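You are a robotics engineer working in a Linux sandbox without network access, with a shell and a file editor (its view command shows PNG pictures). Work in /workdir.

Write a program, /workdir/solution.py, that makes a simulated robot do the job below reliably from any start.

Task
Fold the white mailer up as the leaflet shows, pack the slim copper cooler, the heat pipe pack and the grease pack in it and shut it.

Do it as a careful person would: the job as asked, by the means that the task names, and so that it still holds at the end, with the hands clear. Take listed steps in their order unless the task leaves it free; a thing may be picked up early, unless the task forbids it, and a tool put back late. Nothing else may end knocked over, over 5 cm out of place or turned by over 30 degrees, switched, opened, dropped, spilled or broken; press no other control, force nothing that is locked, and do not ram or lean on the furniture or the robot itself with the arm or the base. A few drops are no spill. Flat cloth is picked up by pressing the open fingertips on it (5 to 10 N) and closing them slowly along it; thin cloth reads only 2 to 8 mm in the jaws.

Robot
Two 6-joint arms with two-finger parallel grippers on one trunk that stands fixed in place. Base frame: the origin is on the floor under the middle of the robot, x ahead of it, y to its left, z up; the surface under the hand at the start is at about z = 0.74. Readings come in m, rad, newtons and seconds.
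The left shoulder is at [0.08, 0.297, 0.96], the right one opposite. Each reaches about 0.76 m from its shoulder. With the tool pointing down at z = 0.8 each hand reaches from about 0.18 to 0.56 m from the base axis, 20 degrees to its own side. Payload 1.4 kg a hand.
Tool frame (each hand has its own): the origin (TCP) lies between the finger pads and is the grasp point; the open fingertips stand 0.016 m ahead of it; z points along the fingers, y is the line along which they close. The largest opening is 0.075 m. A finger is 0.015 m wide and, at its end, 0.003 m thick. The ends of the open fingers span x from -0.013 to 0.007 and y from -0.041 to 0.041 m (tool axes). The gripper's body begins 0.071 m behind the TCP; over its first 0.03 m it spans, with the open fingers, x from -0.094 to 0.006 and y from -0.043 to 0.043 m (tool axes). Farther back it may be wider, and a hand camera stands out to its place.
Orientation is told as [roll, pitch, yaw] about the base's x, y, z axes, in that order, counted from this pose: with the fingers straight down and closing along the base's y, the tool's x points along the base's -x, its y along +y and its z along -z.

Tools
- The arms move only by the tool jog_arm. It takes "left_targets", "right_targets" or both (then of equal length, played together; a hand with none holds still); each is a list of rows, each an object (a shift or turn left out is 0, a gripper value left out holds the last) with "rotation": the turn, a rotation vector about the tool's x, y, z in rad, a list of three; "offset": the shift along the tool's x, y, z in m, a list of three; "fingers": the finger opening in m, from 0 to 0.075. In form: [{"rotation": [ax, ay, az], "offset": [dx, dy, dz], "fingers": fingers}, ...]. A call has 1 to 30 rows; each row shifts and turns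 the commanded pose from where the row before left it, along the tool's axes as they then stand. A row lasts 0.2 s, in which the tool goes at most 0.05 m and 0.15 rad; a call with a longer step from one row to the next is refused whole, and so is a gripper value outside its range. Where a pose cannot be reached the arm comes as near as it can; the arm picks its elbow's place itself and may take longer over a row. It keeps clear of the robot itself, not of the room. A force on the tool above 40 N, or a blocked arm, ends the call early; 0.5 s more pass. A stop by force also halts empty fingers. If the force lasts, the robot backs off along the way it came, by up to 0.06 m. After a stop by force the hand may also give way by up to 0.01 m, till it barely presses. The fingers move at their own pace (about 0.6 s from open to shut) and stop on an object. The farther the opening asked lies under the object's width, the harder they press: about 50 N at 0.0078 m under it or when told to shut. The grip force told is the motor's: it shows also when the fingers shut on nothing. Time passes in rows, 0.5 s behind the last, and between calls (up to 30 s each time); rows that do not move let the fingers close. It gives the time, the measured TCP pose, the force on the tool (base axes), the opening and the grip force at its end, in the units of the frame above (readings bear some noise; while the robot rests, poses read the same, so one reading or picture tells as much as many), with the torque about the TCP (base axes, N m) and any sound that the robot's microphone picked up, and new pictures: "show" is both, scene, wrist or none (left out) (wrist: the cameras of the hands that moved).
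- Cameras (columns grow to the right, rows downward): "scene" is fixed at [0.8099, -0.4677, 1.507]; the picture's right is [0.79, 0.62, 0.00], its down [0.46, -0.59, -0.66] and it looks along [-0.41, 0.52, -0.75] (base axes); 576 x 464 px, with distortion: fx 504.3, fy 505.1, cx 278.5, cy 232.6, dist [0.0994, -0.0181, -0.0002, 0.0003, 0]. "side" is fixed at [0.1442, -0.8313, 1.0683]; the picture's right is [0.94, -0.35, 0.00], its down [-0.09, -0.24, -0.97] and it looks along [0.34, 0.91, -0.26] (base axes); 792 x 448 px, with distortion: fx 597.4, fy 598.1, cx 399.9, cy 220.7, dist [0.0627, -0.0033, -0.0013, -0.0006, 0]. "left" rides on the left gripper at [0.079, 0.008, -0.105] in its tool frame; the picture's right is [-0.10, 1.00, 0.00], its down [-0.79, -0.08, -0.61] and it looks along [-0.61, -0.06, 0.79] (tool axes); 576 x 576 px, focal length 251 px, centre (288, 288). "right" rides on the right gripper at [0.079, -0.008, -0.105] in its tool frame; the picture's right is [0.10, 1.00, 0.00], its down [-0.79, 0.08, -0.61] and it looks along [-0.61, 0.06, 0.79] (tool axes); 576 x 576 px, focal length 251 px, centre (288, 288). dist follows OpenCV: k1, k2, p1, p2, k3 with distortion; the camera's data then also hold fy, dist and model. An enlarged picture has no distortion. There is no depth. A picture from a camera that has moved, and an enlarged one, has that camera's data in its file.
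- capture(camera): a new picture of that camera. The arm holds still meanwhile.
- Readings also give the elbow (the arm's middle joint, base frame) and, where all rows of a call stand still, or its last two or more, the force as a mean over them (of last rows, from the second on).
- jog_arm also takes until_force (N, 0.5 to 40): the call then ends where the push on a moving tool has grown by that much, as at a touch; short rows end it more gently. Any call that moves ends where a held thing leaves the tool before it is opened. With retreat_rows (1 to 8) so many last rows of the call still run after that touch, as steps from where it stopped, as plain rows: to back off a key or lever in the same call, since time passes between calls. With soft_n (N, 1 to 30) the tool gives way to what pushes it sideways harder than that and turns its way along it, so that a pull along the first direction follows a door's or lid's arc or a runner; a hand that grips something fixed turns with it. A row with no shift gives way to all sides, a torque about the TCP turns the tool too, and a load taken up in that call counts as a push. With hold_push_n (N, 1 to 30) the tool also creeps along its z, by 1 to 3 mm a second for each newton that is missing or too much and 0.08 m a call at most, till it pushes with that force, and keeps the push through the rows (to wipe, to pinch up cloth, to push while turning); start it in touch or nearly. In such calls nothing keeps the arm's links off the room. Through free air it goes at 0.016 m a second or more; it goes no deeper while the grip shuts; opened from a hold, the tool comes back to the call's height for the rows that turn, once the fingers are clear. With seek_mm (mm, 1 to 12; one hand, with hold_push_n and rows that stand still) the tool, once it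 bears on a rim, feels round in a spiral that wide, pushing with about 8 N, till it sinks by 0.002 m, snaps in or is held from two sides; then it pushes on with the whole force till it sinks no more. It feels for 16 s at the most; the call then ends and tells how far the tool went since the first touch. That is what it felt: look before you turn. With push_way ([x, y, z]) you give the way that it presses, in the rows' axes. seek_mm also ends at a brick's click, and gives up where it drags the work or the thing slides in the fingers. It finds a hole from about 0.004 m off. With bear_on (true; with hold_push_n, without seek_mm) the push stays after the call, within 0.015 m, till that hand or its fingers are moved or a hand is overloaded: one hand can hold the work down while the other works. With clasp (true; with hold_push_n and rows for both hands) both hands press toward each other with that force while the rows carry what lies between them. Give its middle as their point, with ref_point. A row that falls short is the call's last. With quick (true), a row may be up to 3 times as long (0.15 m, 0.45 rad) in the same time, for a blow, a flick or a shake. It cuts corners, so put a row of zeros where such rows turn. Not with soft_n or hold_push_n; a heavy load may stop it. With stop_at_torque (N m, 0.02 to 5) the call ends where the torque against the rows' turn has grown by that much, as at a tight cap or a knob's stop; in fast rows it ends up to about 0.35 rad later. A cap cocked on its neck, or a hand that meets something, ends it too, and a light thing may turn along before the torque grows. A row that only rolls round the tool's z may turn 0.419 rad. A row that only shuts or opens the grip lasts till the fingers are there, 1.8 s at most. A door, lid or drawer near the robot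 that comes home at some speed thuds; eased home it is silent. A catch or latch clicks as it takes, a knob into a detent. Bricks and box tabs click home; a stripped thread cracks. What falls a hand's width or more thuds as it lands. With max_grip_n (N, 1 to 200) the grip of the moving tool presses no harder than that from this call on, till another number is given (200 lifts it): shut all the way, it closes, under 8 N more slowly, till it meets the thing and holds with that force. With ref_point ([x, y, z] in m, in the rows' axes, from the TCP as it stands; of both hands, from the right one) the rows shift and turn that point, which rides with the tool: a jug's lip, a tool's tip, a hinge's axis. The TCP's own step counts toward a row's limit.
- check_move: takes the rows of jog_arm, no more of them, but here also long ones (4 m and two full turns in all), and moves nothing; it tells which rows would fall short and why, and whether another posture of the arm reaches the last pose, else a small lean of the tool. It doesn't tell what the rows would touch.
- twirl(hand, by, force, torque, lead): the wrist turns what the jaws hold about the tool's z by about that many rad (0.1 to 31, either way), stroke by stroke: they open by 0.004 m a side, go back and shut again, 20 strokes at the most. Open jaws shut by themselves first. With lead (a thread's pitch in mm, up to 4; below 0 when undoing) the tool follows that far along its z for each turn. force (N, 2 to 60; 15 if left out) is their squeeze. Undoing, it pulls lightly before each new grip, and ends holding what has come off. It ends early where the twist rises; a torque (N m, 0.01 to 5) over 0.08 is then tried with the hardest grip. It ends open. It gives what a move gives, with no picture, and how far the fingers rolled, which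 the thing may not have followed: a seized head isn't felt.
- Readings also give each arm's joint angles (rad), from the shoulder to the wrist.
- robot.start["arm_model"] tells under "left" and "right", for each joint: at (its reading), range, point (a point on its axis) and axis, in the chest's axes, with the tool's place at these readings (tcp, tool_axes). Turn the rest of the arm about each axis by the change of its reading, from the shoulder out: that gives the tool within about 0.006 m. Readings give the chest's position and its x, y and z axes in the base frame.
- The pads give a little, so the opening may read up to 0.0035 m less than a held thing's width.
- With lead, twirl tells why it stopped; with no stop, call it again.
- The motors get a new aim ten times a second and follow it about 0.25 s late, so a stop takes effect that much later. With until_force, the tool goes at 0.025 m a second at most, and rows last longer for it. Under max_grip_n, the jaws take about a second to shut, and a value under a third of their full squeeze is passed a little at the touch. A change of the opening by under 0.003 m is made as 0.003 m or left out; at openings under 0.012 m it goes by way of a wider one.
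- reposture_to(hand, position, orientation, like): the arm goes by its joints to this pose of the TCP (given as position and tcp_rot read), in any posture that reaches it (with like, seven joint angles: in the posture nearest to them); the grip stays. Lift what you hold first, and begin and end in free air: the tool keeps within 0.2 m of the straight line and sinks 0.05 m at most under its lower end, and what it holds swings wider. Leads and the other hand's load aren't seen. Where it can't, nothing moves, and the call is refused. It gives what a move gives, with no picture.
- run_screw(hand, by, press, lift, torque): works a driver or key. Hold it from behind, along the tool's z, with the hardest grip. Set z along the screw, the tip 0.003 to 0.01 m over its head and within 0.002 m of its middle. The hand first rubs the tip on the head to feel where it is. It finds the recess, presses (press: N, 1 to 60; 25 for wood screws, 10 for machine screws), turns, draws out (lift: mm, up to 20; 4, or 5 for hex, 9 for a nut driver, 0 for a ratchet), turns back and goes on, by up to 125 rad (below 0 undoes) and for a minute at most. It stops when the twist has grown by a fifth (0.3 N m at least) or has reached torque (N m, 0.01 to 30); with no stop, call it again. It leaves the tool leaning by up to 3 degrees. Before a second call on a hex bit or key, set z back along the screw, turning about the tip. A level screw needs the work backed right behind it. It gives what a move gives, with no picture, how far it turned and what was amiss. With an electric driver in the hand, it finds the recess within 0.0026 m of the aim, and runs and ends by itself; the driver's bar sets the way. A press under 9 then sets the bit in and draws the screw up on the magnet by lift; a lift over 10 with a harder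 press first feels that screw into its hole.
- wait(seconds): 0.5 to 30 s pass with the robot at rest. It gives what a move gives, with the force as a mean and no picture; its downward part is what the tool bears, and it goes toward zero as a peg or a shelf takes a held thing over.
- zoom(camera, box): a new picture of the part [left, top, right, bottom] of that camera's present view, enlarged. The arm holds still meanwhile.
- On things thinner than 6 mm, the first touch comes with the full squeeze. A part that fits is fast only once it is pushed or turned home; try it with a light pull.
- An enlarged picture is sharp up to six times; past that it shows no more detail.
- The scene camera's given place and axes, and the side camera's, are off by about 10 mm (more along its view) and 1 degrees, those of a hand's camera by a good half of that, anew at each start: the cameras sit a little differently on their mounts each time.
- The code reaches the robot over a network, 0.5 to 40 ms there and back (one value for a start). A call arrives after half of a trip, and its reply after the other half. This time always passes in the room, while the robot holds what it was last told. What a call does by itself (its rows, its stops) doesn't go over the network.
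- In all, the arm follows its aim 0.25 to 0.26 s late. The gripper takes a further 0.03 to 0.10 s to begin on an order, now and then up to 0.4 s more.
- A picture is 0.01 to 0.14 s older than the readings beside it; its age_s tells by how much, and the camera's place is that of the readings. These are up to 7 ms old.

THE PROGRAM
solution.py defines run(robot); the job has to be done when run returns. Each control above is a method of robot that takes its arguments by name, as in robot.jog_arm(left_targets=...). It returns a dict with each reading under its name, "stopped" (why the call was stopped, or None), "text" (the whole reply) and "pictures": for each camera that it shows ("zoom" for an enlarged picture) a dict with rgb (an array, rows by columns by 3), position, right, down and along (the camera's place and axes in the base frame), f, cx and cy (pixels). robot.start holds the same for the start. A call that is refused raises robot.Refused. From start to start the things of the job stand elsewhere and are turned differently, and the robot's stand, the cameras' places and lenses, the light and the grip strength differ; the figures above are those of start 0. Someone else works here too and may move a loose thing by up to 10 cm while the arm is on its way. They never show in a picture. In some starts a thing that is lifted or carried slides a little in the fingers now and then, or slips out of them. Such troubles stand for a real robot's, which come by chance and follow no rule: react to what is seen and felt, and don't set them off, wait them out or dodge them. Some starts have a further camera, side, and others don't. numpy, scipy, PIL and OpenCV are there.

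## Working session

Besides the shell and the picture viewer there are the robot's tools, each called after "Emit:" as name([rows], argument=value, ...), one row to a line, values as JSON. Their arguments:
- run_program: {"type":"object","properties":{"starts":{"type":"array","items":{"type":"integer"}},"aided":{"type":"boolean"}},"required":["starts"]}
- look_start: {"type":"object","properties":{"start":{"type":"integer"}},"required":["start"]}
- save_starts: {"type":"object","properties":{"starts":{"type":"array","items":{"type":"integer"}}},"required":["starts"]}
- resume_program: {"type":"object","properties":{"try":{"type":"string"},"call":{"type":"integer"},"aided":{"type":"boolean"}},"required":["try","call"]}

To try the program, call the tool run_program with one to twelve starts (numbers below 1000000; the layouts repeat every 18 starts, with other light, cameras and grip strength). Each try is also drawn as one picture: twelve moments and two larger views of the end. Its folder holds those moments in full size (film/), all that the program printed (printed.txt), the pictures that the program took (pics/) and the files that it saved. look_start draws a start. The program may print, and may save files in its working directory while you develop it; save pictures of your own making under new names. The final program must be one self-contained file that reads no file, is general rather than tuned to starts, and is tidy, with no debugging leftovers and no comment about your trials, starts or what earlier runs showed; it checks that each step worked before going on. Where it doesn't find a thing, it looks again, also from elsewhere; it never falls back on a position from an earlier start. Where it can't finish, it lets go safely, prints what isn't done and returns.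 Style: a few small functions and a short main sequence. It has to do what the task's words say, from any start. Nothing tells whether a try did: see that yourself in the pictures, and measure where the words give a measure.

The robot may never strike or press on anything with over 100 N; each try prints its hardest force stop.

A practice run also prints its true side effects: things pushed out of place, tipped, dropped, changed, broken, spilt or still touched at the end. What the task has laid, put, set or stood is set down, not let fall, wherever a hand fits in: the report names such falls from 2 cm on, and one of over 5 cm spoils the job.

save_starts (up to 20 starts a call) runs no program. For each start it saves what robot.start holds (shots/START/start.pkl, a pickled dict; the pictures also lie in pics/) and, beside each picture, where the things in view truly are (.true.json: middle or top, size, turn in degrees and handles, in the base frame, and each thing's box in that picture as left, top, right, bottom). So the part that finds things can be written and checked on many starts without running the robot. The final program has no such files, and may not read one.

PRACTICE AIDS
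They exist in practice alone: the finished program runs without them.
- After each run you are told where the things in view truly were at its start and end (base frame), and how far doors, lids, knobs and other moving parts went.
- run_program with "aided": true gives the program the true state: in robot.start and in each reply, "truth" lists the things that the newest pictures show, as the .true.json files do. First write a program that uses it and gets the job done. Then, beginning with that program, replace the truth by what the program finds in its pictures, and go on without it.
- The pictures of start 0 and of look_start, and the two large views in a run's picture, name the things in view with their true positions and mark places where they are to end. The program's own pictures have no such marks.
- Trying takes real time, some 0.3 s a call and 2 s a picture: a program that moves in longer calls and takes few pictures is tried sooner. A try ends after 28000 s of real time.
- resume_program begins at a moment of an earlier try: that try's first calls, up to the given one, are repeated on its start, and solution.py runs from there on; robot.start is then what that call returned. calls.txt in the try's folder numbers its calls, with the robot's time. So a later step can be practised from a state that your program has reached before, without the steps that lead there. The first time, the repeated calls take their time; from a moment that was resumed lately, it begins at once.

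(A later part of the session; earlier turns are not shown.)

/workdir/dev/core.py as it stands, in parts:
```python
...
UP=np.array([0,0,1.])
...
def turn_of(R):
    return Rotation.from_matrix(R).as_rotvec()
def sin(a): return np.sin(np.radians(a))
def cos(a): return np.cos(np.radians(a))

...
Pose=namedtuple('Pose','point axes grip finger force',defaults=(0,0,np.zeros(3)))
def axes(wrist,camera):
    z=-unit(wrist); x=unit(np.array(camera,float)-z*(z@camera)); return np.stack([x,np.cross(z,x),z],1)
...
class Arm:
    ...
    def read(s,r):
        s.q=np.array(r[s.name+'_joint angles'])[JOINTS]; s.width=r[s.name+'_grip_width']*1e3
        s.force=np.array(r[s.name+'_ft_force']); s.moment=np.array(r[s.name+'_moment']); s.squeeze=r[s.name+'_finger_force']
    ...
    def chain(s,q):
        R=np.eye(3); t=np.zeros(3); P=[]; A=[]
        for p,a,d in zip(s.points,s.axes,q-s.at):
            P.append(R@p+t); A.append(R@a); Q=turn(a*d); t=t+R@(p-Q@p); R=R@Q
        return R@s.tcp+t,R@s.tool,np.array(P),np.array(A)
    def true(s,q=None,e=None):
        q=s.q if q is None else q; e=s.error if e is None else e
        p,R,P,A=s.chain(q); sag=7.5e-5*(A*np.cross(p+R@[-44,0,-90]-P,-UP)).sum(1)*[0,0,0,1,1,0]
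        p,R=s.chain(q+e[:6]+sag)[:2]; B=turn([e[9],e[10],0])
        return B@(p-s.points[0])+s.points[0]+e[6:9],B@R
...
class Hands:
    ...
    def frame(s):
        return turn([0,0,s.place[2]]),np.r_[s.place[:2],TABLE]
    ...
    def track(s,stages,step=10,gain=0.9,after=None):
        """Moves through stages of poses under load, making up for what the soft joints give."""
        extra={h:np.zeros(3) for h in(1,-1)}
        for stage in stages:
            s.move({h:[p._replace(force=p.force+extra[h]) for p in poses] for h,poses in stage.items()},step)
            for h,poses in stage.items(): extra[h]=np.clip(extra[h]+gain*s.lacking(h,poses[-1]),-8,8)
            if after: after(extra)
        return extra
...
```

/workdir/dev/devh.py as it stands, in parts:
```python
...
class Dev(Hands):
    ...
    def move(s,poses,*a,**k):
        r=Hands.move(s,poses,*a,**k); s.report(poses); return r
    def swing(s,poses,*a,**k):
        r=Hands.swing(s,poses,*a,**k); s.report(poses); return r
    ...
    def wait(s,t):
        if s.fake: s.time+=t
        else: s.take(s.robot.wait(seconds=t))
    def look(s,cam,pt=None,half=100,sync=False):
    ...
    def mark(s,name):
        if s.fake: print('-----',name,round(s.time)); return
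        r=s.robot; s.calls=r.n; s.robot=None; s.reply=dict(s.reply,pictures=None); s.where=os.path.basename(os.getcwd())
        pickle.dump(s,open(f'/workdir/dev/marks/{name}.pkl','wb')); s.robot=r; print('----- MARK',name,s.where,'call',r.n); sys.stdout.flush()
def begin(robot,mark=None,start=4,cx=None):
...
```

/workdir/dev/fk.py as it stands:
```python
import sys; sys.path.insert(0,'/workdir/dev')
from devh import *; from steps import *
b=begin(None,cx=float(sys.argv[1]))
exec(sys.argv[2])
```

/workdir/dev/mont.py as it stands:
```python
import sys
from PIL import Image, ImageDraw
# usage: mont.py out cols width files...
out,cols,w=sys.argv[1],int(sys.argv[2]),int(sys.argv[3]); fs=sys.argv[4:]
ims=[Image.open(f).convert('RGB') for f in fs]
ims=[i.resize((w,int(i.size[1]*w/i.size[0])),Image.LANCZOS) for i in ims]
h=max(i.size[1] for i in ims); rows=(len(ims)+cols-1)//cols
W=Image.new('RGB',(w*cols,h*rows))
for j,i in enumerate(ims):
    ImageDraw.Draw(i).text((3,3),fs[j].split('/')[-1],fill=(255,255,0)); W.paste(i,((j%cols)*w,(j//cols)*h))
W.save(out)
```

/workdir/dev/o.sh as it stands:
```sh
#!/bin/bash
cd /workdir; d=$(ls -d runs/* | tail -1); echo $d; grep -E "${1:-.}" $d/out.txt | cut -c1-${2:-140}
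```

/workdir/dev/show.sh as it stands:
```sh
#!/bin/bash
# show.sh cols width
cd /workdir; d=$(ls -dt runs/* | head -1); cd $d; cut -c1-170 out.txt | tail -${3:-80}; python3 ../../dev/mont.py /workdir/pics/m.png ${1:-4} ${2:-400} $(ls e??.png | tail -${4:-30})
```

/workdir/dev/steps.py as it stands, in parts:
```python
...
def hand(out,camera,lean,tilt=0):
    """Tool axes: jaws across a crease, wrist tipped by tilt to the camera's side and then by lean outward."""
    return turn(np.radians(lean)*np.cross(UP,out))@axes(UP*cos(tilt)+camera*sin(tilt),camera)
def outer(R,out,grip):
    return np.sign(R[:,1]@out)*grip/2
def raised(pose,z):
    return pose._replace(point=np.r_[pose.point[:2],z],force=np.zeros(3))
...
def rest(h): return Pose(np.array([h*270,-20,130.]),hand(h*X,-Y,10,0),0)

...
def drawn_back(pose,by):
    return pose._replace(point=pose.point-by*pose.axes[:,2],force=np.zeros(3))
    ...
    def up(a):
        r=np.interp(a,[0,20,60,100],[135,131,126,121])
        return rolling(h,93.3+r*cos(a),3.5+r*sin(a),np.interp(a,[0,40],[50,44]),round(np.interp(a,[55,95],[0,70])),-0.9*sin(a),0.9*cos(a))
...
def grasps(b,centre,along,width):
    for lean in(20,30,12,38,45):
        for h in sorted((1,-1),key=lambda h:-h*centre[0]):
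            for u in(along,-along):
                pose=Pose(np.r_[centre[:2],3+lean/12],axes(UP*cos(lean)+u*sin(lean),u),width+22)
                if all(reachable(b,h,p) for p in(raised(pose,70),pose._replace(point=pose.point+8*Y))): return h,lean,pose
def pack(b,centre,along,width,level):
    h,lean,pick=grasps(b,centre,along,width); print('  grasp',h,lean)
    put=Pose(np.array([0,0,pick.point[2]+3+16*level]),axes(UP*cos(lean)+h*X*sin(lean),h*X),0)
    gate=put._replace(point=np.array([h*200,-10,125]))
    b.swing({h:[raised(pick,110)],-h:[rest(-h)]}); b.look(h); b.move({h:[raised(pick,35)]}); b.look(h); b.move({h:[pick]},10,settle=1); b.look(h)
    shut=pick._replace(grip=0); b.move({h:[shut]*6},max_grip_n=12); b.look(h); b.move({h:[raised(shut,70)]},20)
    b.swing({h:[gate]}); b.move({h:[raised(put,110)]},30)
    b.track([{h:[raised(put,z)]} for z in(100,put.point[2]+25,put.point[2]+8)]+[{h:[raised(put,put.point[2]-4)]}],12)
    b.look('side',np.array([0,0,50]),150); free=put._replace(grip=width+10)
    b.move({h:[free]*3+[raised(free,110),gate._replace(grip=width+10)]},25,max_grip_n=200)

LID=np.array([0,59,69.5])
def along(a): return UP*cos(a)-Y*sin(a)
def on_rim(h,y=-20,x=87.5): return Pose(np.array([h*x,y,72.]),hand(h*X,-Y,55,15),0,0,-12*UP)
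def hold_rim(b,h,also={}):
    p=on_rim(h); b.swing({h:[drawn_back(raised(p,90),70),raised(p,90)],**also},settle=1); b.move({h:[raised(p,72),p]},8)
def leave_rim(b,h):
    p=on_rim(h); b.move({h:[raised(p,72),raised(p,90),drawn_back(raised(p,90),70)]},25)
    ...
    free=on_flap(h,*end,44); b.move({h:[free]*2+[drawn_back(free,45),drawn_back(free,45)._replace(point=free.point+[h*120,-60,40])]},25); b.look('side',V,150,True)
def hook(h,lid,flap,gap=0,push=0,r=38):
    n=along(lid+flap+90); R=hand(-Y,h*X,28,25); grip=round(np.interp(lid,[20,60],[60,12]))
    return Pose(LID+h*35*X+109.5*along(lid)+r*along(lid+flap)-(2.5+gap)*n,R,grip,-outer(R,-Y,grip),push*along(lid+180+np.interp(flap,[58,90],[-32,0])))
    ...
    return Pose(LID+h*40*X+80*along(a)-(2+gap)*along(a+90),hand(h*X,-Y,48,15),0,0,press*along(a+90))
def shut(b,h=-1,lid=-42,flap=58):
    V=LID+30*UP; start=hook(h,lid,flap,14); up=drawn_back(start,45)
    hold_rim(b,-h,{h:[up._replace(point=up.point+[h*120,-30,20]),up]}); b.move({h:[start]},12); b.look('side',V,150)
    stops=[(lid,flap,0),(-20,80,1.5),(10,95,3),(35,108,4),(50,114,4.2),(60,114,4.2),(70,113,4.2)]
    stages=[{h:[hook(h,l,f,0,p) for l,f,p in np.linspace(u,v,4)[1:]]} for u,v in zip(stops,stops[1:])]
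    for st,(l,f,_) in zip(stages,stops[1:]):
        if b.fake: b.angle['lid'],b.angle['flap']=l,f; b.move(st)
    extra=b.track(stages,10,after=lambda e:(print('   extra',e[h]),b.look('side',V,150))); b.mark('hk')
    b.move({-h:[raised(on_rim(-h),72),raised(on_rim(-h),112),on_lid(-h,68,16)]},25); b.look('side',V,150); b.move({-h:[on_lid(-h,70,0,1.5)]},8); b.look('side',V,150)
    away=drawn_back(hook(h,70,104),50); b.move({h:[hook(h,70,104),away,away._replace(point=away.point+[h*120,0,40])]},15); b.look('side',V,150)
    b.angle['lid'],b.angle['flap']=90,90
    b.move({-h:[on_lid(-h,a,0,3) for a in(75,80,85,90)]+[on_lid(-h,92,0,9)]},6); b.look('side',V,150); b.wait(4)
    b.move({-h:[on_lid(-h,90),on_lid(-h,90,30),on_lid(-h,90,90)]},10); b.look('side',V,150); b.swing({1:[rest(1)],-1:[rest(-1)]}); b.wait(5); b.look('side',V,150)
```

View /workdir/pics/m.png

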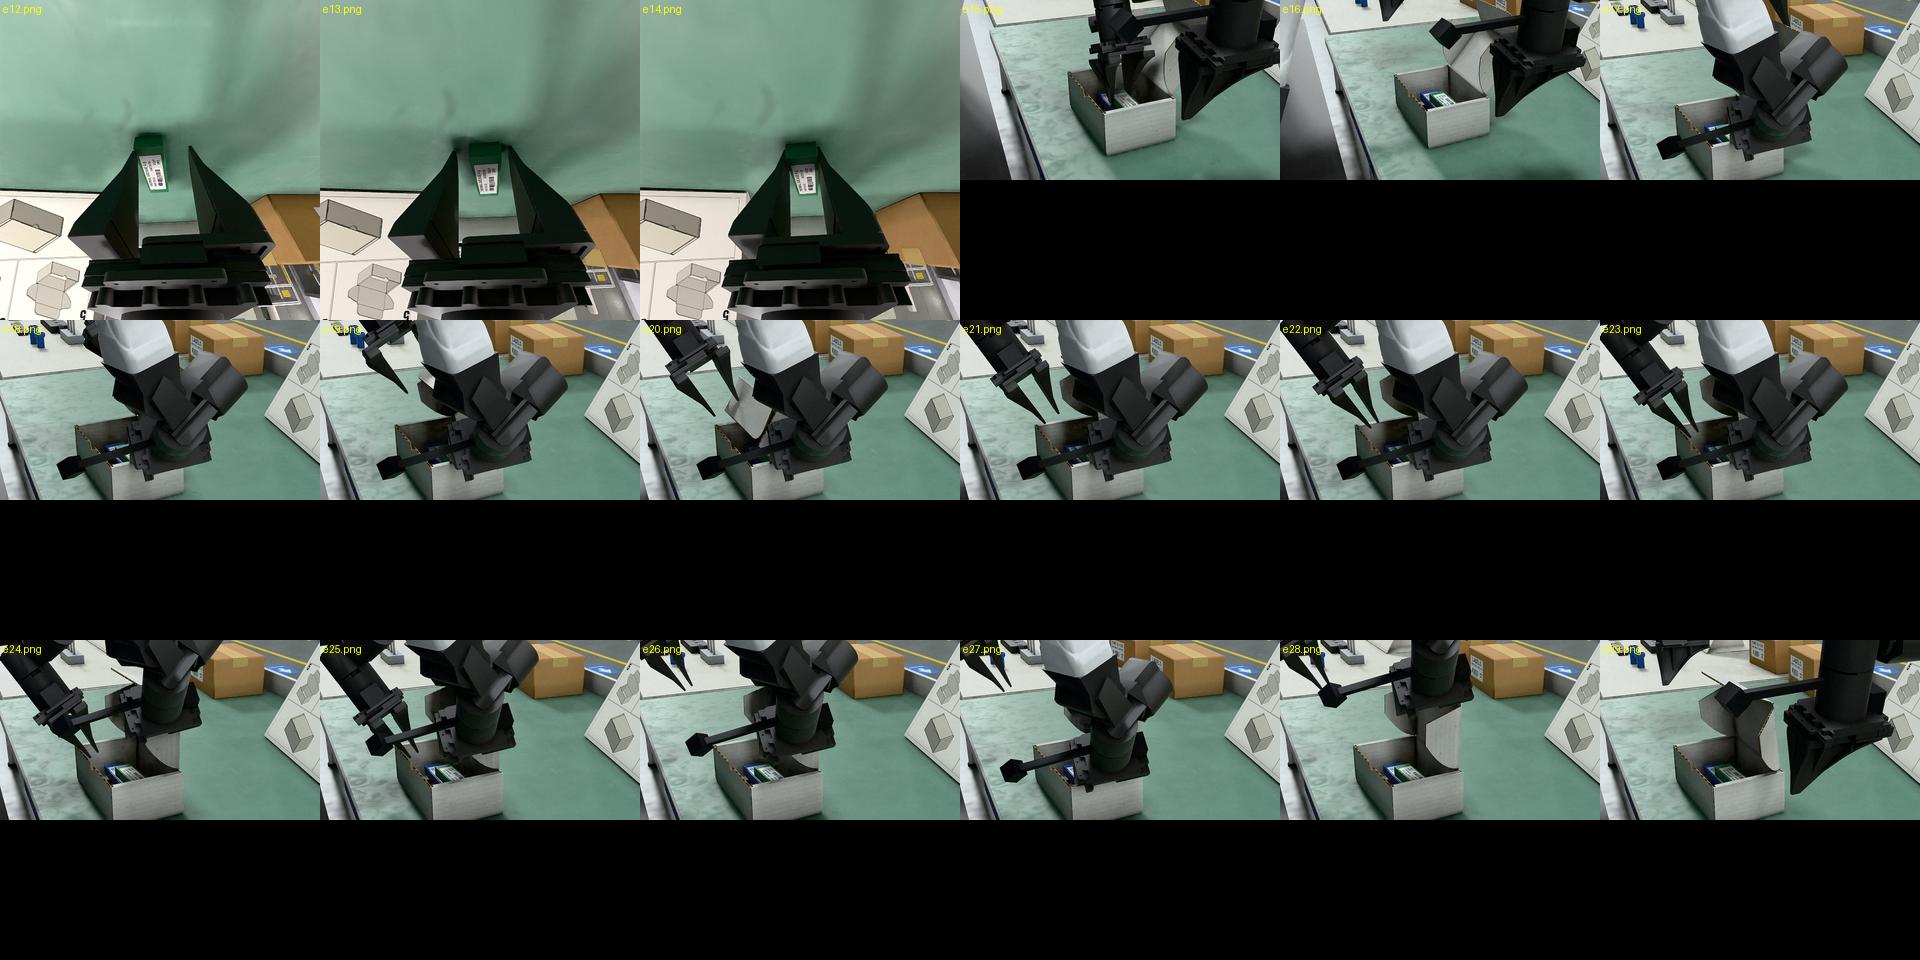

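```bash
cd /workdir/runs/061_start4; python3 - <<'E'
import sys; sys.path.insert(0,'/workdir/dev')
from devh import *
import cv2
b=begin(None)
I=pickle.load(open('/workdir/dev/items.pkl','rb'))[4]
for n,name in (('e03','slim copper cooler'),('e08','heat pipe pack'),('e11','grease pack'),('e13','grease pack')):
    cam,pic,T,q,pl=pickle.load(open(n+'.pkl','rb')); h=1 if cam=='right' else -1; a=b.arm[h]
    t=[t for t in T if t['name']==name]; print(n,cam,[(x['centre'],x['yaw'],x.get('box')) for x in t],np.degrees(q[h]).round())
    p,R=a.true(q[h]); p0,R0=a.chain(q[h])[:2]; print('  model',p,'read',p0,np.degrees(turn_of(R@R0.T)))
E
python3 ../../dev/mont.py /workdir/pics/m.png 3 620 e11.png e13.png e03.png e18.png e19.png e20.png
```

```text
e03 left [([0.464, 0.322, 0.748], 128.0, None)] [ -6.  36. 109.  21.  74. -55.]
  model [458.7 325.8 758.9] read [458.7 326.8 762.2] [-0.3  3.  -1.7]
e08 right [([0.448, -0.297, 0.748], -32.0, None)] [  3.  33. 116.  12. 102.  34.]
  model [ 442.7 -295.4  760.3] read [ 446.7 -292.7  762.5] [0.  2.6 0.9]
e11 left [([0.633, 0.233, 0.748], -173.0, None)] [ 8. 69. 21. 65. 95. 15.]
  model [629.3 230.7 870.7] read [627.8 229.  876.2] [ 0.7  3.7 -1.8]
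e13 left [([0.663, 0.238, 0.748], -175.0, None)] [ 8. 71. 44. 43. 95. 15.]
  model [626.9 230.4 758.3] read [626.5 228.1 763.3] [ 0.6  3.7 -1.8]
```

View /workdir/pics/m.png

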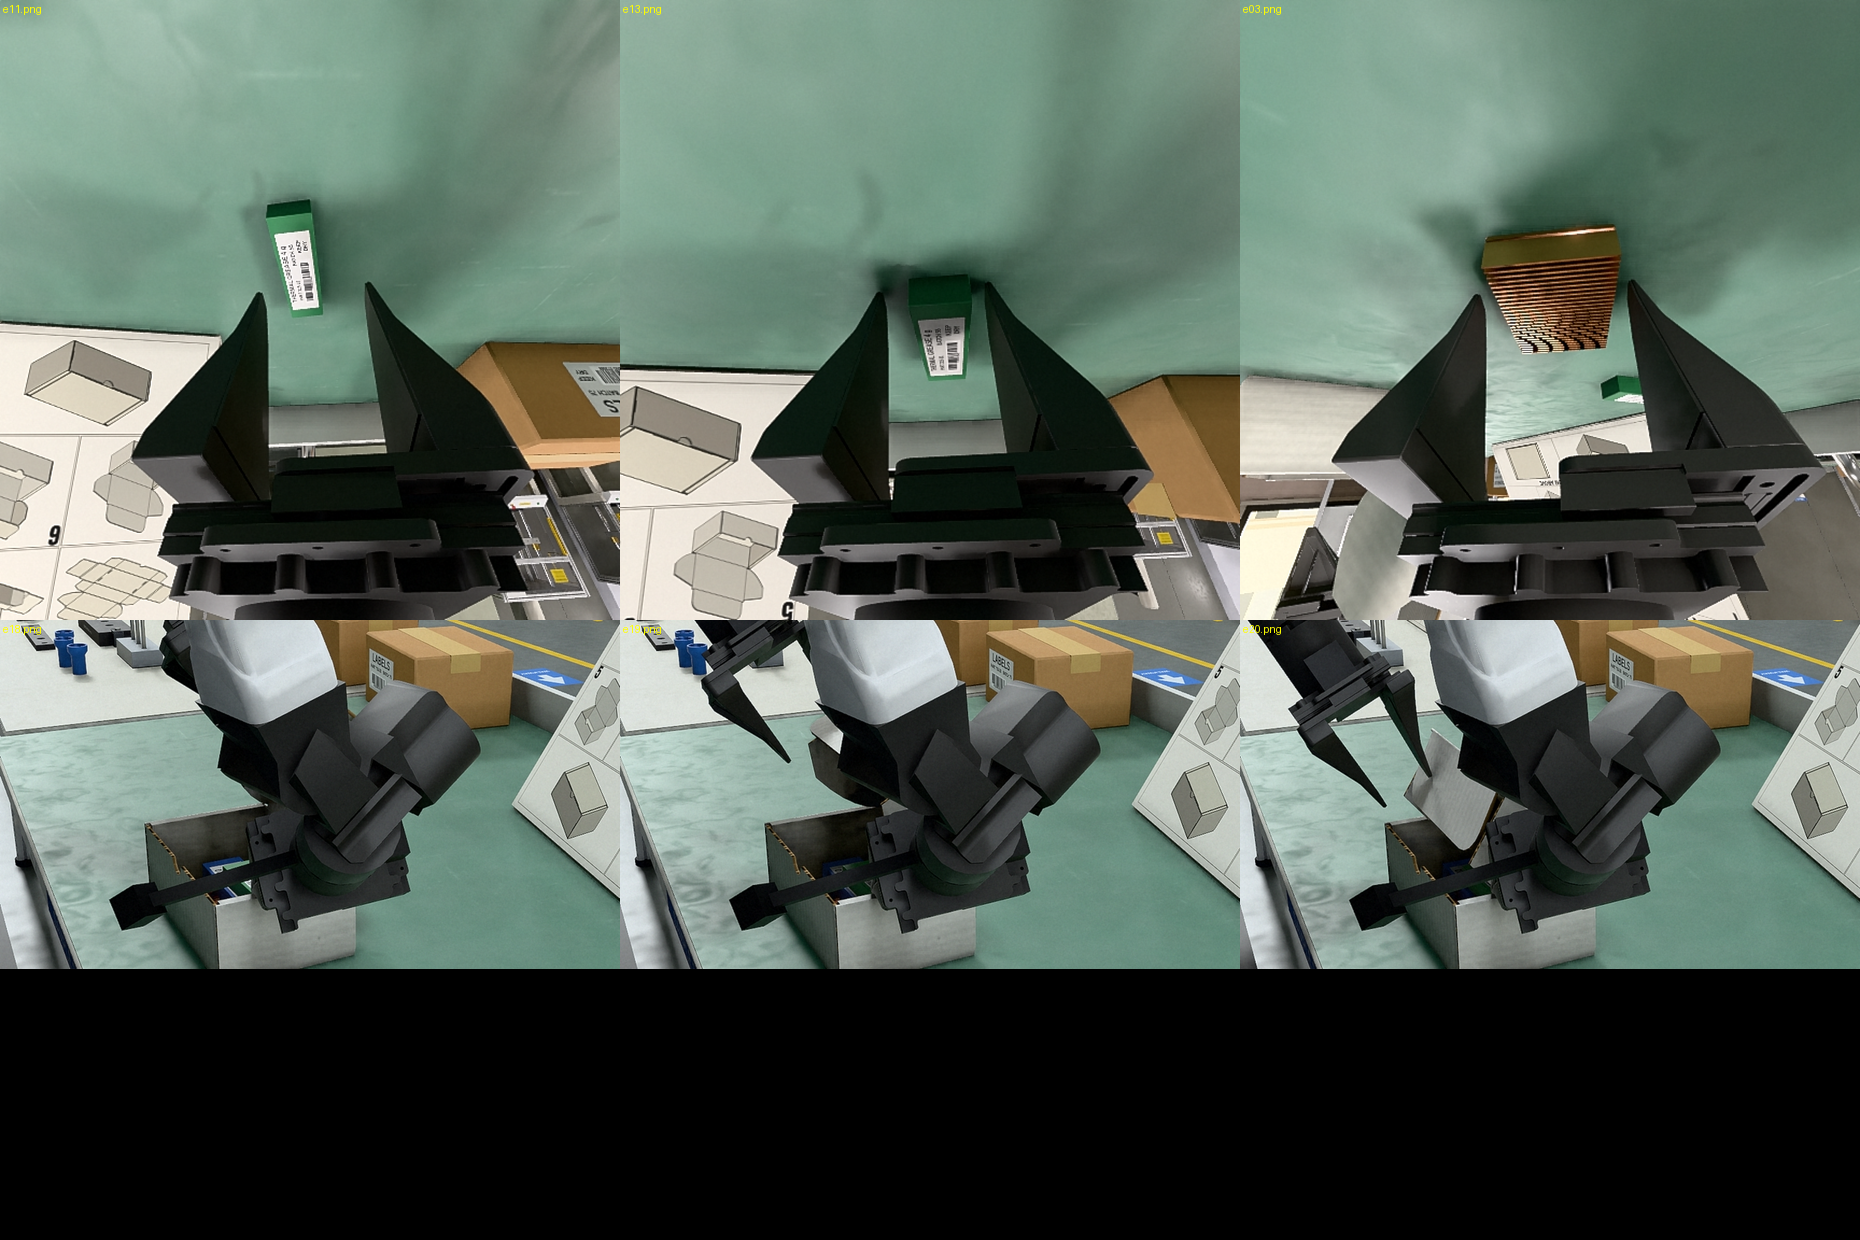

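```bash
cd /workdir/dev; python3 - <<'E'
s=open('steps.py').read()
s=s[:s.index('def hook(')]+'''def hook(h,lid,flap,gap=0,push=0,r=35,slack=0):
    """One fingertip on the flap's outside; from 25 degrees on, the other on the lid's."""
    n=along(lid+flap+90); R=hand(-Y,h*X,26,25); p=LID+h*30*X+109.5*along(lid)+r*along(lid+flap)-(1.5+gap)*n
    m=along(max(lid,26)-90); span=(LID+109.5*along(lid)+1.5*m-p)@m/(along(-64)@m)
    grip=round(np.interp(lid,[-42,0,26],[10,span+12,span])+slack)
    return Pose(p,R,grip,outer(R,-Y,grip),push*along(lid+180+np.interp(flap,[58,90],[-32,0])))
def on_lid(h,a,grip,tilt,press=0,s=80,gap=0):
    R=hand(-Y,h*X,tilt,25)
    return Pose(LID+h*30*X+s*along(a)-(3+gap)*along(a+90),R,grip,-outer(R,-Y,grip),press*along(a+90))
def shut(b,h=-1,lid=-42,flap=58):
    V=LID+30*UP; start=hook(h,lid,flap,24); up=drawn_back(start,45)
    hold_rim(b,-h,{h:[up._replace(point=up.point+[h*120,-30,20]),up]}); b.move({h:[start]},12); b.look('scene',V,150)
    stops=[(lid,flap,10,0),(-20,72,3,1),(5,88,0,2.5),(26,95,0,3),(40,105,0,3.5),(52,114,0,4),(60,114,0,4),(70,112,0,4)]
    stages=[{h:[hook(h,l,f,g,p) for l,f,g,p in np.linspace(u,v,4)[1:]]} for u,v in zip(stops,stops[1:])]
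    for st,(l,f,_,_) in zip(stages,stops[1:]):
        if b.fake: b.angle['lid'],b.angle['flap']=l,f; b.move(st); print(st[h][-1].grip)
    extra=b.track(stages,10,after=lambda e:(print('   extra',e[h]),b.look('side',V,150))); b.mark('hk')
    w=stages[-1][h][-1].grip
    b.move({h:[on_lid(h,70,w+15,20,1.5),on_lid(h,74,70,10,2)]},6); b.look('side',V,150)
    b.angle['lid'],b.angle['flap']=90,90
    b.move({h:[on_lid(h,a,70,8,3) for a in(80,85,90)]+[on_lid(h,92,70,8,9)]},6); b.look('side',V,150); b.wait(4)
    b.move({h:[on_lid(h,90,70,8,gap=g) for g in(0,30,90)]},10); b.look('side',V,150); leave_rim(b,-h); b.swing({1:[rest(1)],-1:[rest(-1)]}); b.wait(5); b.look('side',V,150)
'''
s=s.replace("def shut(b,h=-1","def shut(b,h=1")
s=s.replace("b.look(h); b.move({h:[raised(pick,35)]}); b.look(h); b.move({h:[pick]},10,settle=1); b.look(h)","b.move({h:[raised(pick,35)]}); centre=centre+(level==2)*(b.frame()[0].T@[30,5,0]); h,lean,pick=grasps(b,centre,along,width); put=put._replace(axes=axes(UP*cos(lean)+h*X*sin(lean),h*X),point=np.array([0,0,pick.point[2]+3+16*level])); b.move({h:[raised(pick,30)]},settle=1); b.move({h:[pick]},10,settle=1)").replace("max_grip_n=12); b.look(h);","max_grip_n=12);")
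open('steps.py','w').write(s)
E
for c in 355 385; do python3 fk.py $c "
exec(open('pre2.txt').read()); b.angle['wing',1]=b.angle['wing',-1]=88; b.angle['lid']=-42; b.angle['flap']=58
b.swing({1:[rest(1)],-1:[rest(-1)]}); shut(b)
" | cut -c1-130 | grep -v "^. .-*[23]7" | grep -v extra | awk '!s[substr($0,1,20)]++' | grep -v "^L"; done
```

```text
R [ 49. 129. 228.] q [34, 21, 84, 37, 83, -58] 
R [ 30. 147. 192.] q [35, 27, 83, 31, 84, -57] Fl:5(f+1 t32)
R [ 30.  72. 197.] q [41, 14, 99, 28, 87, -52] Fl:-1(f+1 t4)
18
R [ 30.  14. 178.] q [46, 8, 110, 23, 90, -48] Fl:4(f+1 t12)
43
R [ 30. -20. 151.] q [51, 5, 120, 16, 93, -44] L:-1(f-1 t0) Fl:-1(f-1 t0)
36
R [ 30. -33. 126.] q [53, 6, 125, 10, 94, -42] L:-1(f-1 t4) Fl:-1(f+1 t0)
37
R [ 30. -37. 103.] q [54, 8, 129, 5, 95, -42] L:-1(f-1 t4) Fl:-1(f+1 t0)
38
R [ 30. -41.  90.] q [54, 10, 130, 1, 95, -41] L:-1(f-1 t0) Fl:-1(f+1 t0)
41
R [ 30. -44.  72.] q [54, 13, 132, -3, 95, -41] L:-1(f-1 t4) Fl:-1(f+1 t0)
48
----- hk 34
R [ 30. -17.  94.] q [51, 13, 124, 15, 82, -38] L:-1(f-1 t4)
R [ 30. -21.  70.] q [51, 16, 125, 11, 81, -37] L:4(f-1 t12)
R [ 30. -21. 162.] q [51, 6, 113, 33, 81, -37] 
R [ 49. 129. 228.] q [32, 27, 76, 40, 82, -60] 
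R [ 30. 147. 192.] q [33, 33, 74, 35, 82, -59] Fl:5(f+1 t32)
R [ 30.  72. 197.] q [38, 19, 93, 30, 86, -54] Fl:-1(f+1 t4)
18
R [ 30.  14. 178.] q [43, 13, 105, 24, 88, -51] Fl:4(f+1 t12)
43
R [ 30. -20. 151.] q [47, 9, 116, 17, 91, -47] L:-1(f-1 t0) Fl:-1(f-1 t0)
36
R [ 30. -33. 126.] q [49, 10, 121, 10, 92, -46] L:-1(f-1 t4) Fl:-1(f+1 t0)
37
R [ 30. -37. 103.] q [50, 12, 124, 5, 92, -45] L:-1(f-1 t4) Fl:-1(f+1 t0)
38
R [ 30. -41.  90.] q [50, 14, 126, 2, 92, -45] L:-1(f-1 t0) Fl:-1(f+1 t0)
41
R [ 30. -44.  72.] q [50, 16, 127, -2, 92, -45] L:-1(f-1 t4) Fl:-1(f+1 t0)
48
----- hk 34
R [ 30. -17.  94.] q [47, 17, 119, 17, 81, -41] L:-1(f-1 t4)
R [ 30. -21.  70.] q [47, 20, 120, 13, 79, -41] L:4(f-1 t12)
R [ 30. -21. 162.] q [47, 11, 108, 34, 79, -41] 
```

Emit:
resume_program(try="059_start4", call=497, aided=true)

```text
start 4: the program ran to its end; ended at 575 s after 140 calls; force stops 0; side effects: none; picture: runs/062_start4/film.png
truly, at the start (base frame, m): white mailer middle [0.359, 0.013, 0.741], turned -90.0 degrees; slim copper cooler middle [0.464, 0.322, 0.748], turned 128.0 degrees; white mailer inside top [0.363, 0.013, 0.743], turned -90.0 degrees; heat pipe pack middle [0.448, -0.297, 0.748], turned -32.0 degrees; grease pack middle [0.633, 0.233, 0.748], turned -173.0 degrees; white mailer right outer wall middle [0.358, -0.115, 0.741], turned to -0.0 degrees (shut 90.0, open 0.0); white mailer right front ear middle [0.269, -0.101, 0.741], turned to -0.0 degrees (shut 90.0, open 0.0); white mailer right wall top middle [0.358, -0.152, 0.741], turned to 0.0 degrees (shut 90.0, open 0.0); white mailer right inner wall middle [0.358, -0.189, 0.741], turned to 0.0 degrees (shut 90.0, open 0.0); white mailer right back ear middle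 [0.448, -0.103, 0.741], turned to 0.0 degrees (shut 90.0, open 0.0); white mailer front wall middle [0.269, 0.014, 0.741], turned to 0.0 degrees (shut 90.0, open 0.0); white mailer back wall middle [0.45, 0.012, 0.741], turned to -0.0 degrees (shut 90.0, open 0.0); white mailer right lid wing middle [0.538, -0.096, 0.741], turned to 0.0 degrees (shut 90.0, open 0.0); white mailer left front ear middle [0.271, 0.129, 0.741], turned to -0.0 degrees (shut 90.0, open 0.0); white mailer lid middle [0.539, 0.011, 0.741], turned to -0.0 degrees (shut 90.0, open 0.0); white mailer left outer wall middle [0.361, 0.14, 0.741], turned to -0.0 degrees (shut 90.0, open 0.0)
truly, at the end (base frame, m): white mailer middle [0.376, 0.015, 0.741], turned -82.0 degrees; slim copper cooler middle [0.375, 0.012, 0.751], turned 96.0 degrees; heat pipe pack middle [0.372, 0.015, 0.767], turned 95.0 degrees; grease pack middle [0.707, 0.239, 0.748], turned -174.0 degrees; white mailer left wall top middle [0.364, 0.105, 0.809], turned to 93.0 degrees (shut 90.0, open 0.0); white mailer right wall top middle [0.389, -0.074, 0.81], turned to 89.2 degrees (shut 90.0, open 0.0); white mailer left outer wall middle [0.363, 0.108, 0.776], turned to 89.6 degrees (shut 90.0, open 0.0); white mailer left inner wall middle [0.364, 0.101, 0.776], turned to 86.9 degrees (shut 90.0, open 0.0); white mailer left lid wing middle [0.366, 0.098, 0.782], turned to 88.6 degrees (shut 90.0, open 0.0); white mailer left back ear middle [0.394, 0.109, 0.774], turned to 89.5 degrees (shut 90.0, open 0.0); white mailer right front ear middle [0.357, -0.078, 0.774], turned to 89.5 degrees (shut 90.0, open 0.0); white mailer right outer wall middle [0.389, -0.077, 0.776], turned to 89.6 degrees (shut 90.0, open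 0.0); white mailer right inner wall middle [0.388, -0.07, 0.776], turned to 90.2 degrees (shut 90.0, open 0.0); white mailer right lid wing middle [0.389, -0.066, 0.782], turned to 89.1 degrees (shut 90.0, open 0.0); white mailer right back ear middle [0.419, -0.07, 0.774], turned to 89.5 degrees (shut 90.0, open 0.0); white mailer lid middle [0.376, 0.016, 0.807], turned to 91.3 degrees (shut 90.0, open 0.0)
truly, parts that move: white mailer right outer wall turns from 90 (shut) to 0 (open) degrees: -0 at the start, -0 to 89.6 on the way, 89.6 at the end; white mailer right front ear turns from 90 (shut) to 0 (open) degrees: -0 at the start, -0 to 89.5 on the way, 89.5 at the end; white mailer right wall top turns from 90 (shut) to 0 (open) degrees: 0 at the start, 0 to 89.3 on the way, 89.2 at the end; white mailer right inner wall turns from 90 (shut) to 0 (open) degrees: 0 at the start, 0 to 90.2 on the way, 90.2 at the end; white mailer right back ear turns from 90 (shut) to 0 (open) degrees: 0 at the start, 0 to 89.5 on the way, 89.5 at the end; white mailer front wall turns from 90 (shut) to 0 (open) degrees: 0 at the start, 0 to 90.7 on the way, 89.3 at the end; white mailer back wall turns from 90 (shut) to 0 (open) degrees: -0 at the start, -0 to 91.1 on the way, 91.1 at the end; white mailer right lid wing turns from 90 (shut) to 0 (open) degrees: 0 at the start, 0 to 89.1 on the way, 89.1 at the end
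```

```bash
cd /workdir; dev/show.sh 6 320 48 12
```

```text
L [  0.   0. 110.] e [ 0.2 -2.5  0.4] F [-6. -6.  1.] w 0.0/16 t 516
L [  0.   0. 100.] e [-0.  -3.4 -0.7] F [-1. -1.  4.] w 0.0/16 t 517
L [ 0.  0. 66.] e [-1.6 -1.5  0.1] F [-0.  0.  4.] w 0.0/16 t 518
L [ 0.  0. 48.] e [ 1.4 -0.   1. ] F [1. 1. 3.] w 0.0/16 t 519
L [ 0.  0. 36.] e [-0.   0.4  0.9] F [-1.  0.  4.] w 0.0/16 t 520
  >> e03  | ([0.366, 0.01, 0.741], -87.0, 0)
L [-200  -10  125] e [-0.8 -2.5  0.9] F [ 3.  6. -1.] w 38.0/0 t 524
R [270. -20. 130.] e [ 1.1  0.6 -0.7] F [-0. -5. -0.] w 0.0/30 t 528
L [-270.  -20.  130.] e [-2.1 -3.3 -0.7] F [ 1. -6. -0.] w 0.0/45 t 528
  >> e04  | ([0.366, 0.01, 0.741], -87.0, 0)
----- MARK pk 062_start4 call 591
L [-88. -20.  90.] e [-1.2 -1.3 -2.9] F [-1. -5.  3.] w 0.0/44 t 534
R [ 49. 129. 228.] e [-3.7  1.1  2. ] F [-3.  4.  2.] w 10.1/0 t 534
L [-88. -20.  72.] e [-1.6 -5.5 -2.7] F [ 0.  2. 16.] w 0.0/45 t 535
R [ 30. 147. 192.] e [ 2.5 -0.8 -2.1] F [ 5. -9. -3.] w 10.1/0 t 537
  >> e05 Fl=58 | ([0.366, 0.01, 0.741], -87.0, 0)
R [ 30.  72. 197.] e [-0.5  3.5 -3.7] F [-5.  9.  2.] w 17.9/0 t 539
   extra [ 0.5 -1.1  0.9]
  >> e06 B=91 Fl=65 L=-20 | ([0.366, 0.01, 0.741], -87.0, 0)
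R [ 30.  14. 178.] e [1.  0.9 0.8] F [-4.  6.  5.] w 42.6/0 t 541
   extra [ 0.3 -1.2  0.8]
  >> e07 Fl=86 L=8 | ([0.366, 0.01, 0.741], -87.0, 0)
R [ 30. -20. 151.] e [ 1.4 -6.1 -1.5] F [-4.  3.  4.] w 36.5/0 t 544
   extra [-0.2  0.1  0.4]
  >> e08 Fl=91 L=34 w-=88 | ([0.366, 0.01, 0.741], -87.0, 0)
R [ 30. -33. 126.] e [ 2.5 -8.2 -6. ] F [ 1. -3.  7.] w 36.7/1 t 545
   extra [-0.4  1.3  0.7]
  >> e09 Fl=101 L=52 | ([0.366, 0.01, 0.741], -87.0, 0)
R [ 30. -37. 103.] e [ 2.  -1.2 -0.3] F [ 1. -3.  6.] w 36.7/1 t 547
   extra [-0.8  1.6  0.4]
  >> e10 Fl=100 L=58 w+=88 w-=90 | ([0.373, 0.014, 0.741], -83.0, 0)
R [ 30. -41.  90.] e [-2.5  7.9  8.4] F [ 2. -4.  9.] w 39.9/2 t 548
   extra [-0.8  0.7 -0.5]
  >> e11 F=91 Fl=101 L=60 i-=88 t-=92 | ([0.378, 0.016, 0.741], -81.0, 0)
R [ 30. -44.  72.] e [-5.4 10.5  5.7] F [ 0. -1.  5.] w 49.0/0 t 550
   extra [ 0.1 -1.1 -0.1]
  >> e12 Fl=104 L=67 w-=91 | ([0.381, 0.018, 0.741], -79.0, 0)
----- MARK hk 062_start4 call 621
R [ 30. -17.  94.] e [-3.  14.   5.1] F [ 4. -4.  1.] w 69.9/1 t 553
  >> e13 F=89 i-=87 t-=93 | ([0.376, 0.016, 0.741], -82.0, 0)
R [ 30. -21.  70.] e [ 1.2  5.8 -3.2] F [ 0.  1. 13.] w 69.9/1 t 556
  >> e14 Fl=88 L=91 w-=89 | ([0.376, 0.015, 0.741], -82.0, 0)
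R [ 30. -21. 162.] e [ 5.2  4.5 -0.6] F [-0. -0. -4.] w 69.7/0 t 563
  >> e15  | ([0.376, 0.015, 0.741], -82.0, 0)
L [-143.  -38.  129.] e [-1.3 -0.7 -0.1] F [ 2.  1. -5.] w 0.0/44 t 566
R [270. -20. 130.] e [ 2.  -0.7 -1.1] F [-0. -7. -0.] w 0.0/40 t 570
L [-270.  -20.  130.] e [-1.2 -1.8  0.1] F [ 2. -6. -1.] w 0.0/45 t 570
  >> e16  | ([0.376, 0.015, 0.741], -82.0, 0)
```

View /workdir/pics/m.png

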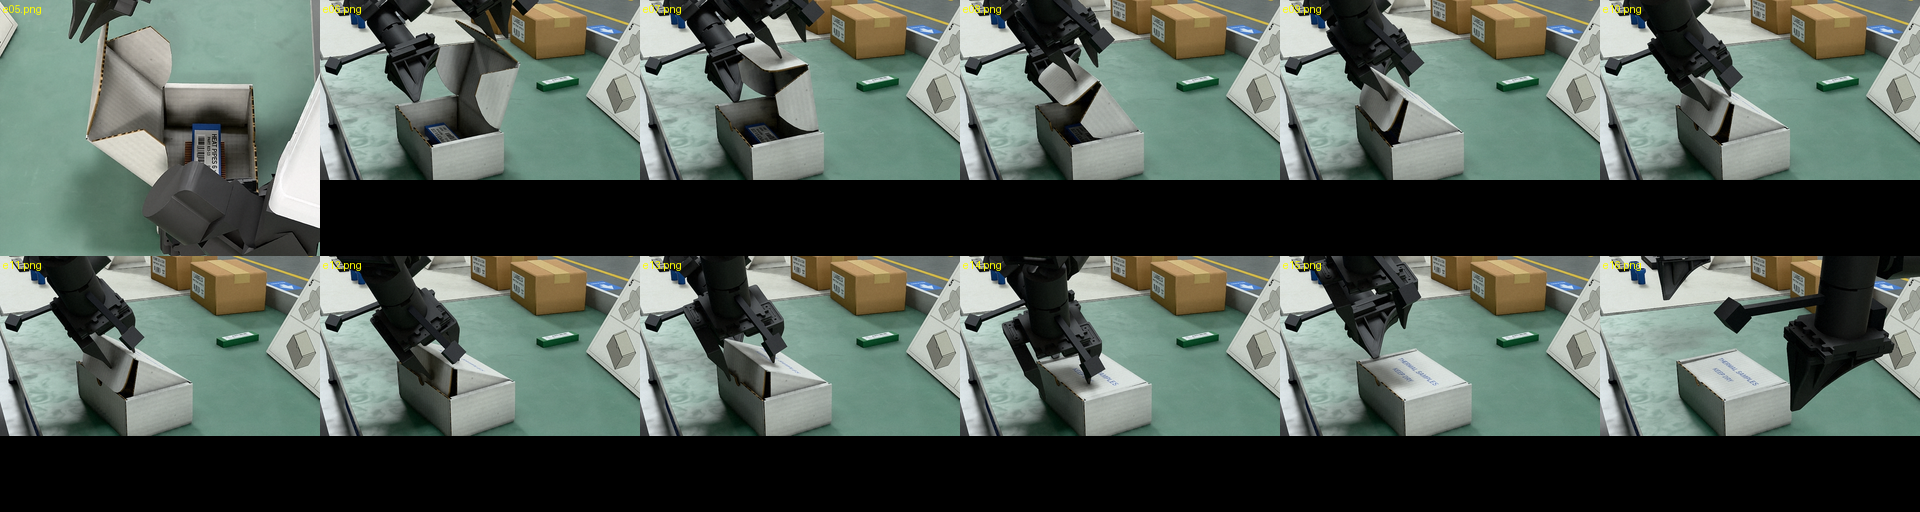

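```bash
cd /workdir/dev; python3 - <<'E'
s=open('steps.py').read()
s=s.replace("p=LID+h*30*X+109.5","p=LID-h*20*X+109.5").replace("Pose(LID+h*30*X+s*along(a)","Pose(LID-h*20*X+s*along(a)")
s=s.replace("hand(h*X,-Y,55,15),0,0,-12*UP)","hand(h*X,-Y,55,15),0,0,-16*UP)").replace("y=-20,x=87.5","y=-12,x=88.5")
s=s.replace("(40,105,0,3.5),(52,114,0,4),(60,114,0,4),(70,112,0,4)","(36,112,0,3.5),(46,120,0,3.5),(58,120,0,3.5),(70,116,0,3.5)")
s=s.replace("(5,88,0,2.5),(26,95,0,3)","(5,88,0,2),(24,100,0,2.5)")
open('steps.py','w').write(s)
E
cat > ../solution.py <<'E'
import sys; sys.path.insert(0,'/workdir/dev')
from devh import *; from steps import *
def run(robot):
    b=begin(robot,'pk'); shut(b)
E
for c in 355; do python3 fk.py $c "
exec(open('pre2.txt').read()); b.angle['wing',1]=b.angle['wing',-1]=88; b.angle['lid']=-42; b.angle['flap']=58
b.swing({1:[rest(1)],-1:[rest(-1)]}); shut(b)
" | cut -c1-130 | grep -v "^. .-*[23]7" | grep -v extra | awk '!s[substr($0,1,20)]++' | grep "^R"; done
```

```text
R [ -1. 129. 228.] q [40, 28, 74, 40, 86, -53] 
R [-20. 147. 192.] q [40, 34, 72, 35, 87, -53] Fl:5(f+1 t32)
R [-20.  72. 197.] q [46, 22, 89, 30, 90, -48] Fl:-1(f+1 t4)
R [-20.  14. 178.] q [52, 16, 100, 25, 93, -44] Fl:4(f+1 t12)
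R [-20. -15. 151.] q [56, 14, 109, 18, 96, -40] L:-1(f-1 t0) Fl:-1(f+1 t0)
R [-20. -25. 129.] q [57, 15, 114, 13, 97, -39] L:-1(f-1 t12) Fl:-1(f+1 t0)
R [-20. -30. 112.] q [58, 16, 116, 9, 97, -38] L:-1(f-1 t4) Fl:-1(f+1 t0)
R [-20. -37.  93.] q [59, 18, 119, 5, 97, -38] L:-1(f-1 t0) Fl:-1(f+1 t0)
R [-20. -42.  72.] q [59, 20, 121, 1, 97, -38] L:-1(f-1 t0) Fl:-1(f+1 t0)
R [-20. -17.  94.] q [56, 20, 113, 17, 84, -33] L:-1(f-1 t4)
R [-20. -21.  70.] q [56, 23, 115, 13, 83, -33] L:4(f-1 t12)
R [-20. -21. 162.] q [56, 15, 103, 34, 83, -33] 
```

Emit:
resume_program(try="062_start4", call=591, aided=true)

```text
start 4: the program ran to its end; ended at 575 s after 46 calls; force stops 0; side effects: none; picture: runs/063_start4/film.png
truly, at the start (base frame, m): white mailer middle [0.359, 0.013, 0.741], turned -90.0 degrees; slim copper cooler middle [0.464, 0.322, 0.748], turned 128.0 degrees; white mailer inside top [0.363, 0.013, 0.743], turned -90.0 degrees; heat pipe pack middle [0.448, -0.297, 0.748], turned -32.0 degrees; grease pack middle [0.633, 0.233, 0.748], turned -173.0 degrees; white mailer right outer wall middle [0.358, -0.115, 0.741], turned to -0.0 degrees (shut 90.0, open 0.0); white mailer right front ear middle [0.269, -0.101, 0.741], turned to -0.0 degrees (shut 90.0, open 0.0); white mailer right wall top middle [0.358, -0.152, 0.741], turned to 0.0 degrees (shut 90.0, open 0.0); white mailer right inner wall middle [0.358, -0.189, 0.741], turned to 0.0 degrees (shut 90.0, open 0.0); white mailer right back ear middle [0.448, -0.103, 0.741], turned to 0.0 degrees (shut 90.0, open 0.0); white mailer front wall middle [0.269, 0.014, 0.741], turned to 0.0 degrees (shut 90.0, open 0.0); white mailer back wall middle [0.45, 0.012,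 0.741], turned to -0.0 degrees (shut 90.0, open 0.0); white mailer right lid wing middle [0.538, -0.096, 0.741], turned to 0.0 degrees (shut 90.0, open 0.0); white mailer left front ear middle [0.271, 0.129, 0.741], turned to -0.0 degrees (shut 90.0, open 0.0); white mailer lid middle [0.539, 0.011, 0.741], turned to -0.0 degrees (shut 90.0, open 0.0); white mailer left outer wall middle [0.361, 0.14, 0.741], turned to -0.0 degrees (shut 90.0, open 0.0)
truly, at the end (base frame, m): white mailer middle [0.368, 0.011, 0.741], turned -86.0 degrees; slim copper cooler middle [0.369, 0.008, 0.751], turned 94.0 degrees; white mailer inside top [0.372, 0.011, 0.743], turned -86.0 degrees; heat pipe pack middle [0.367, 0.012, 0.767], turned 93.0 degrees; grease pack middle [0.707, 0.239, 0.748], turned -174.0 degrees; white mailer right wall top middle [0.373, -0.08, 0.81], turned to 89.3 degrees (shut 90.0, open 0.0); white mailer left wall top middle [0.362, 0.101, 0.81], turned to 90.3 degrees (shut 90.0, open 0.0); white mailer right outer wall middle [0.374, -0.083, 0.776], turned to 89.6 degrees (shut 90.0, open 0.0); white mailer left outer wall middle [0.362, 0.104, 0.776], turned to 89.6 degrees (shut 90.0, open 0.0); white mailer right front ear middle [0.342, -0.081, 0.774], turned to 89.5 degrees (shut 90.0, open 0.0); white mailer right inner wall middle [0.373, -0.076, 0.776], turned to 90.1 degrees (shut 90.0, open 0.0); white mailer right lid wing middle [0.375, -0.072, 0.782], turned to 89.1 degrees (shut 90.0, open 0.0); white mailer left inner wall middle [0.362, 0.097, 0.776], turned to 89.3 degrees (shut 90.0, open 0.0); white mailer left lid wing middle [0.364, 0.093, 0.782], turned to 89.0 degrees (shut 90.0, open 0.0); white mailer right back ear middle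 [0.404, -0.077, 0.774], turned to 89.5 degrees (shut 90.0, open 0.0); white mailer left back ear middle [0.393, 0.102, 0.774], turned to 89.5 degrees (shut 90.0, open 0.0)
truly, parts that move: white mailer right outer wall turns from 90 (shut) to 0 (open) degrees: -0 at the start, -0 to 89.6 on the way, 89.6 at the end; white mailer right front ear turns from 90 (shut) to 0 (open) degrees: -0 at the start, -0 to 89.5 on the way, 89.5 at the end; white mailer right wall top turns from 90 (shut) to 0 (open) degrees: 0 at the start, 0 to 89.3 on the way, 89.3 at the end; white mailer right inner wall turns from 90 (shut) to 0 (open) degrees: 0 at the start, 0 to 90.1 on the way, 90.1 at the end; white mailer right back ear turns from 90 (shut) to 0 (open) degrees: 0 at the start, 0 to 89.5 on the way, 89.5 at the end; white mailer front wall turns from 90 (shut) to 0 (open) degrees: 0 at the start, 0 to 89.5 on the way, 89.4 at the end; white mailer back wall turns from 90 (shut) to 0 (open) degrees: -0 at the start, -0 to 91.1 on the way, 90.9 at the end; white mailer right lid wing turns from 90 (shut) to 0 (open) degrees: 0 at the start, 0 to 89.1 on the way, 89.1 at the end
```

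```bash
cd /workdir; dev/o.sh "^R|>>|SOUND"
```

```text
runs/063_start4
R [ -1. 129. 228.] e [-2.7 -0.   5.3] F [ 2. -2. -5.] w 10.1/0 t 534
R [-20. 147. 192.] e [ 2.3 -0.6 -2.1] F [ 7. -9. -3.] w 10.1/0 t 537
  >> e01 Fl=58 | ([0.366, 0.01, 0.741], -87.0, 0)
R [-20.  72. 197.] e [ 0.9  3.2 -4.1] F [-5.  8.  3.] w 17.9/0 t 540
  >> e02 B=91 Fl=67 L=-19 | ([0.366, 0.01, 0.741], -87.0, 0)
R [-20.  14. 178.] e [1.  2.1 3.1] F [-3.  6.  4.] w 42.6/0 t 542
  >> e03 Fl=84 L=7 | ([0.366, 0.01, 0.741], -87.0, 0)
R [-20. -15. 151.] e [ 1.9 -7.6 -1.2] F [-4.  4.  5.] w 36.5/0 t 544
  >> e04 Fl=95 L=34 w-=88 | ([0.366, 0.01, 0.741], -87.0, 0)
R [-20. -25. 129.] e [  3.5 -10.5  -7.3] F [ 1. -3.  8.] w 36.7/1 t 545
  >> e05 B=89 Fl=107 L=52 | ([0.366, 0.01, 0.741], -87.0, 0)
R [-20. -30. 112.] e [ 4.1 -9.3 -4.3] F [ 1. -4.  8.] w 36.7/1 t 547
  >> e06 B=88 Fl=111 L=61 w+=88 | ([0.366, 0.01, 0.741], -87.0, 0)
R [-20. -37.  93.] e [ 3.8 -6.3 -2. ] F [ 2. -5.  7.] w 36.9/2 t 548
  >> e07 Fl=115 L=71 | ([0.366, 0.01, 0.741], -87.0, 0)
R [-20. -42.  72.] e [2.9 0.4 0.2] F [ 1. -4.  6.] w 47.3/2 t 550
  >> e08 L=79 | ([0.368, 0.01, 0.741], -86.0, 0)
R [-20. -17.  94.] e [ 2.4  0.1 -4.7] F [ 5. -5.  2.] w 70.3/0 t 553
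  >> e09 Fl=100 L=76 | ([0.368, 0.011, 0.741], -86.0, 0)
R [-20. -21.  70.] e [ 2.2 -1.9 -3.4] F [ 0. -1. 15.] w 70.3/0 t 555
  >> e10 Fl=88 L=92 | ([0.368, 0.011, 0.741], -86.0, 0)
R [-20. -21. 162.] e [ 3.7  2.  -3. ] F [-0. -0. -5.] w 70.1/0 t 563
  >> e11 B=91 | ([0.368, 0.011, 0.741], -86.0, 0)
R [270. -20. 130.] e [ 2.1 -0.5 -2.1] F [ 0. -1.  3.] w 0.0/43 t 569
  >> e12  | ([0.368, 0.011, 0.741], -86.0, 0)
```

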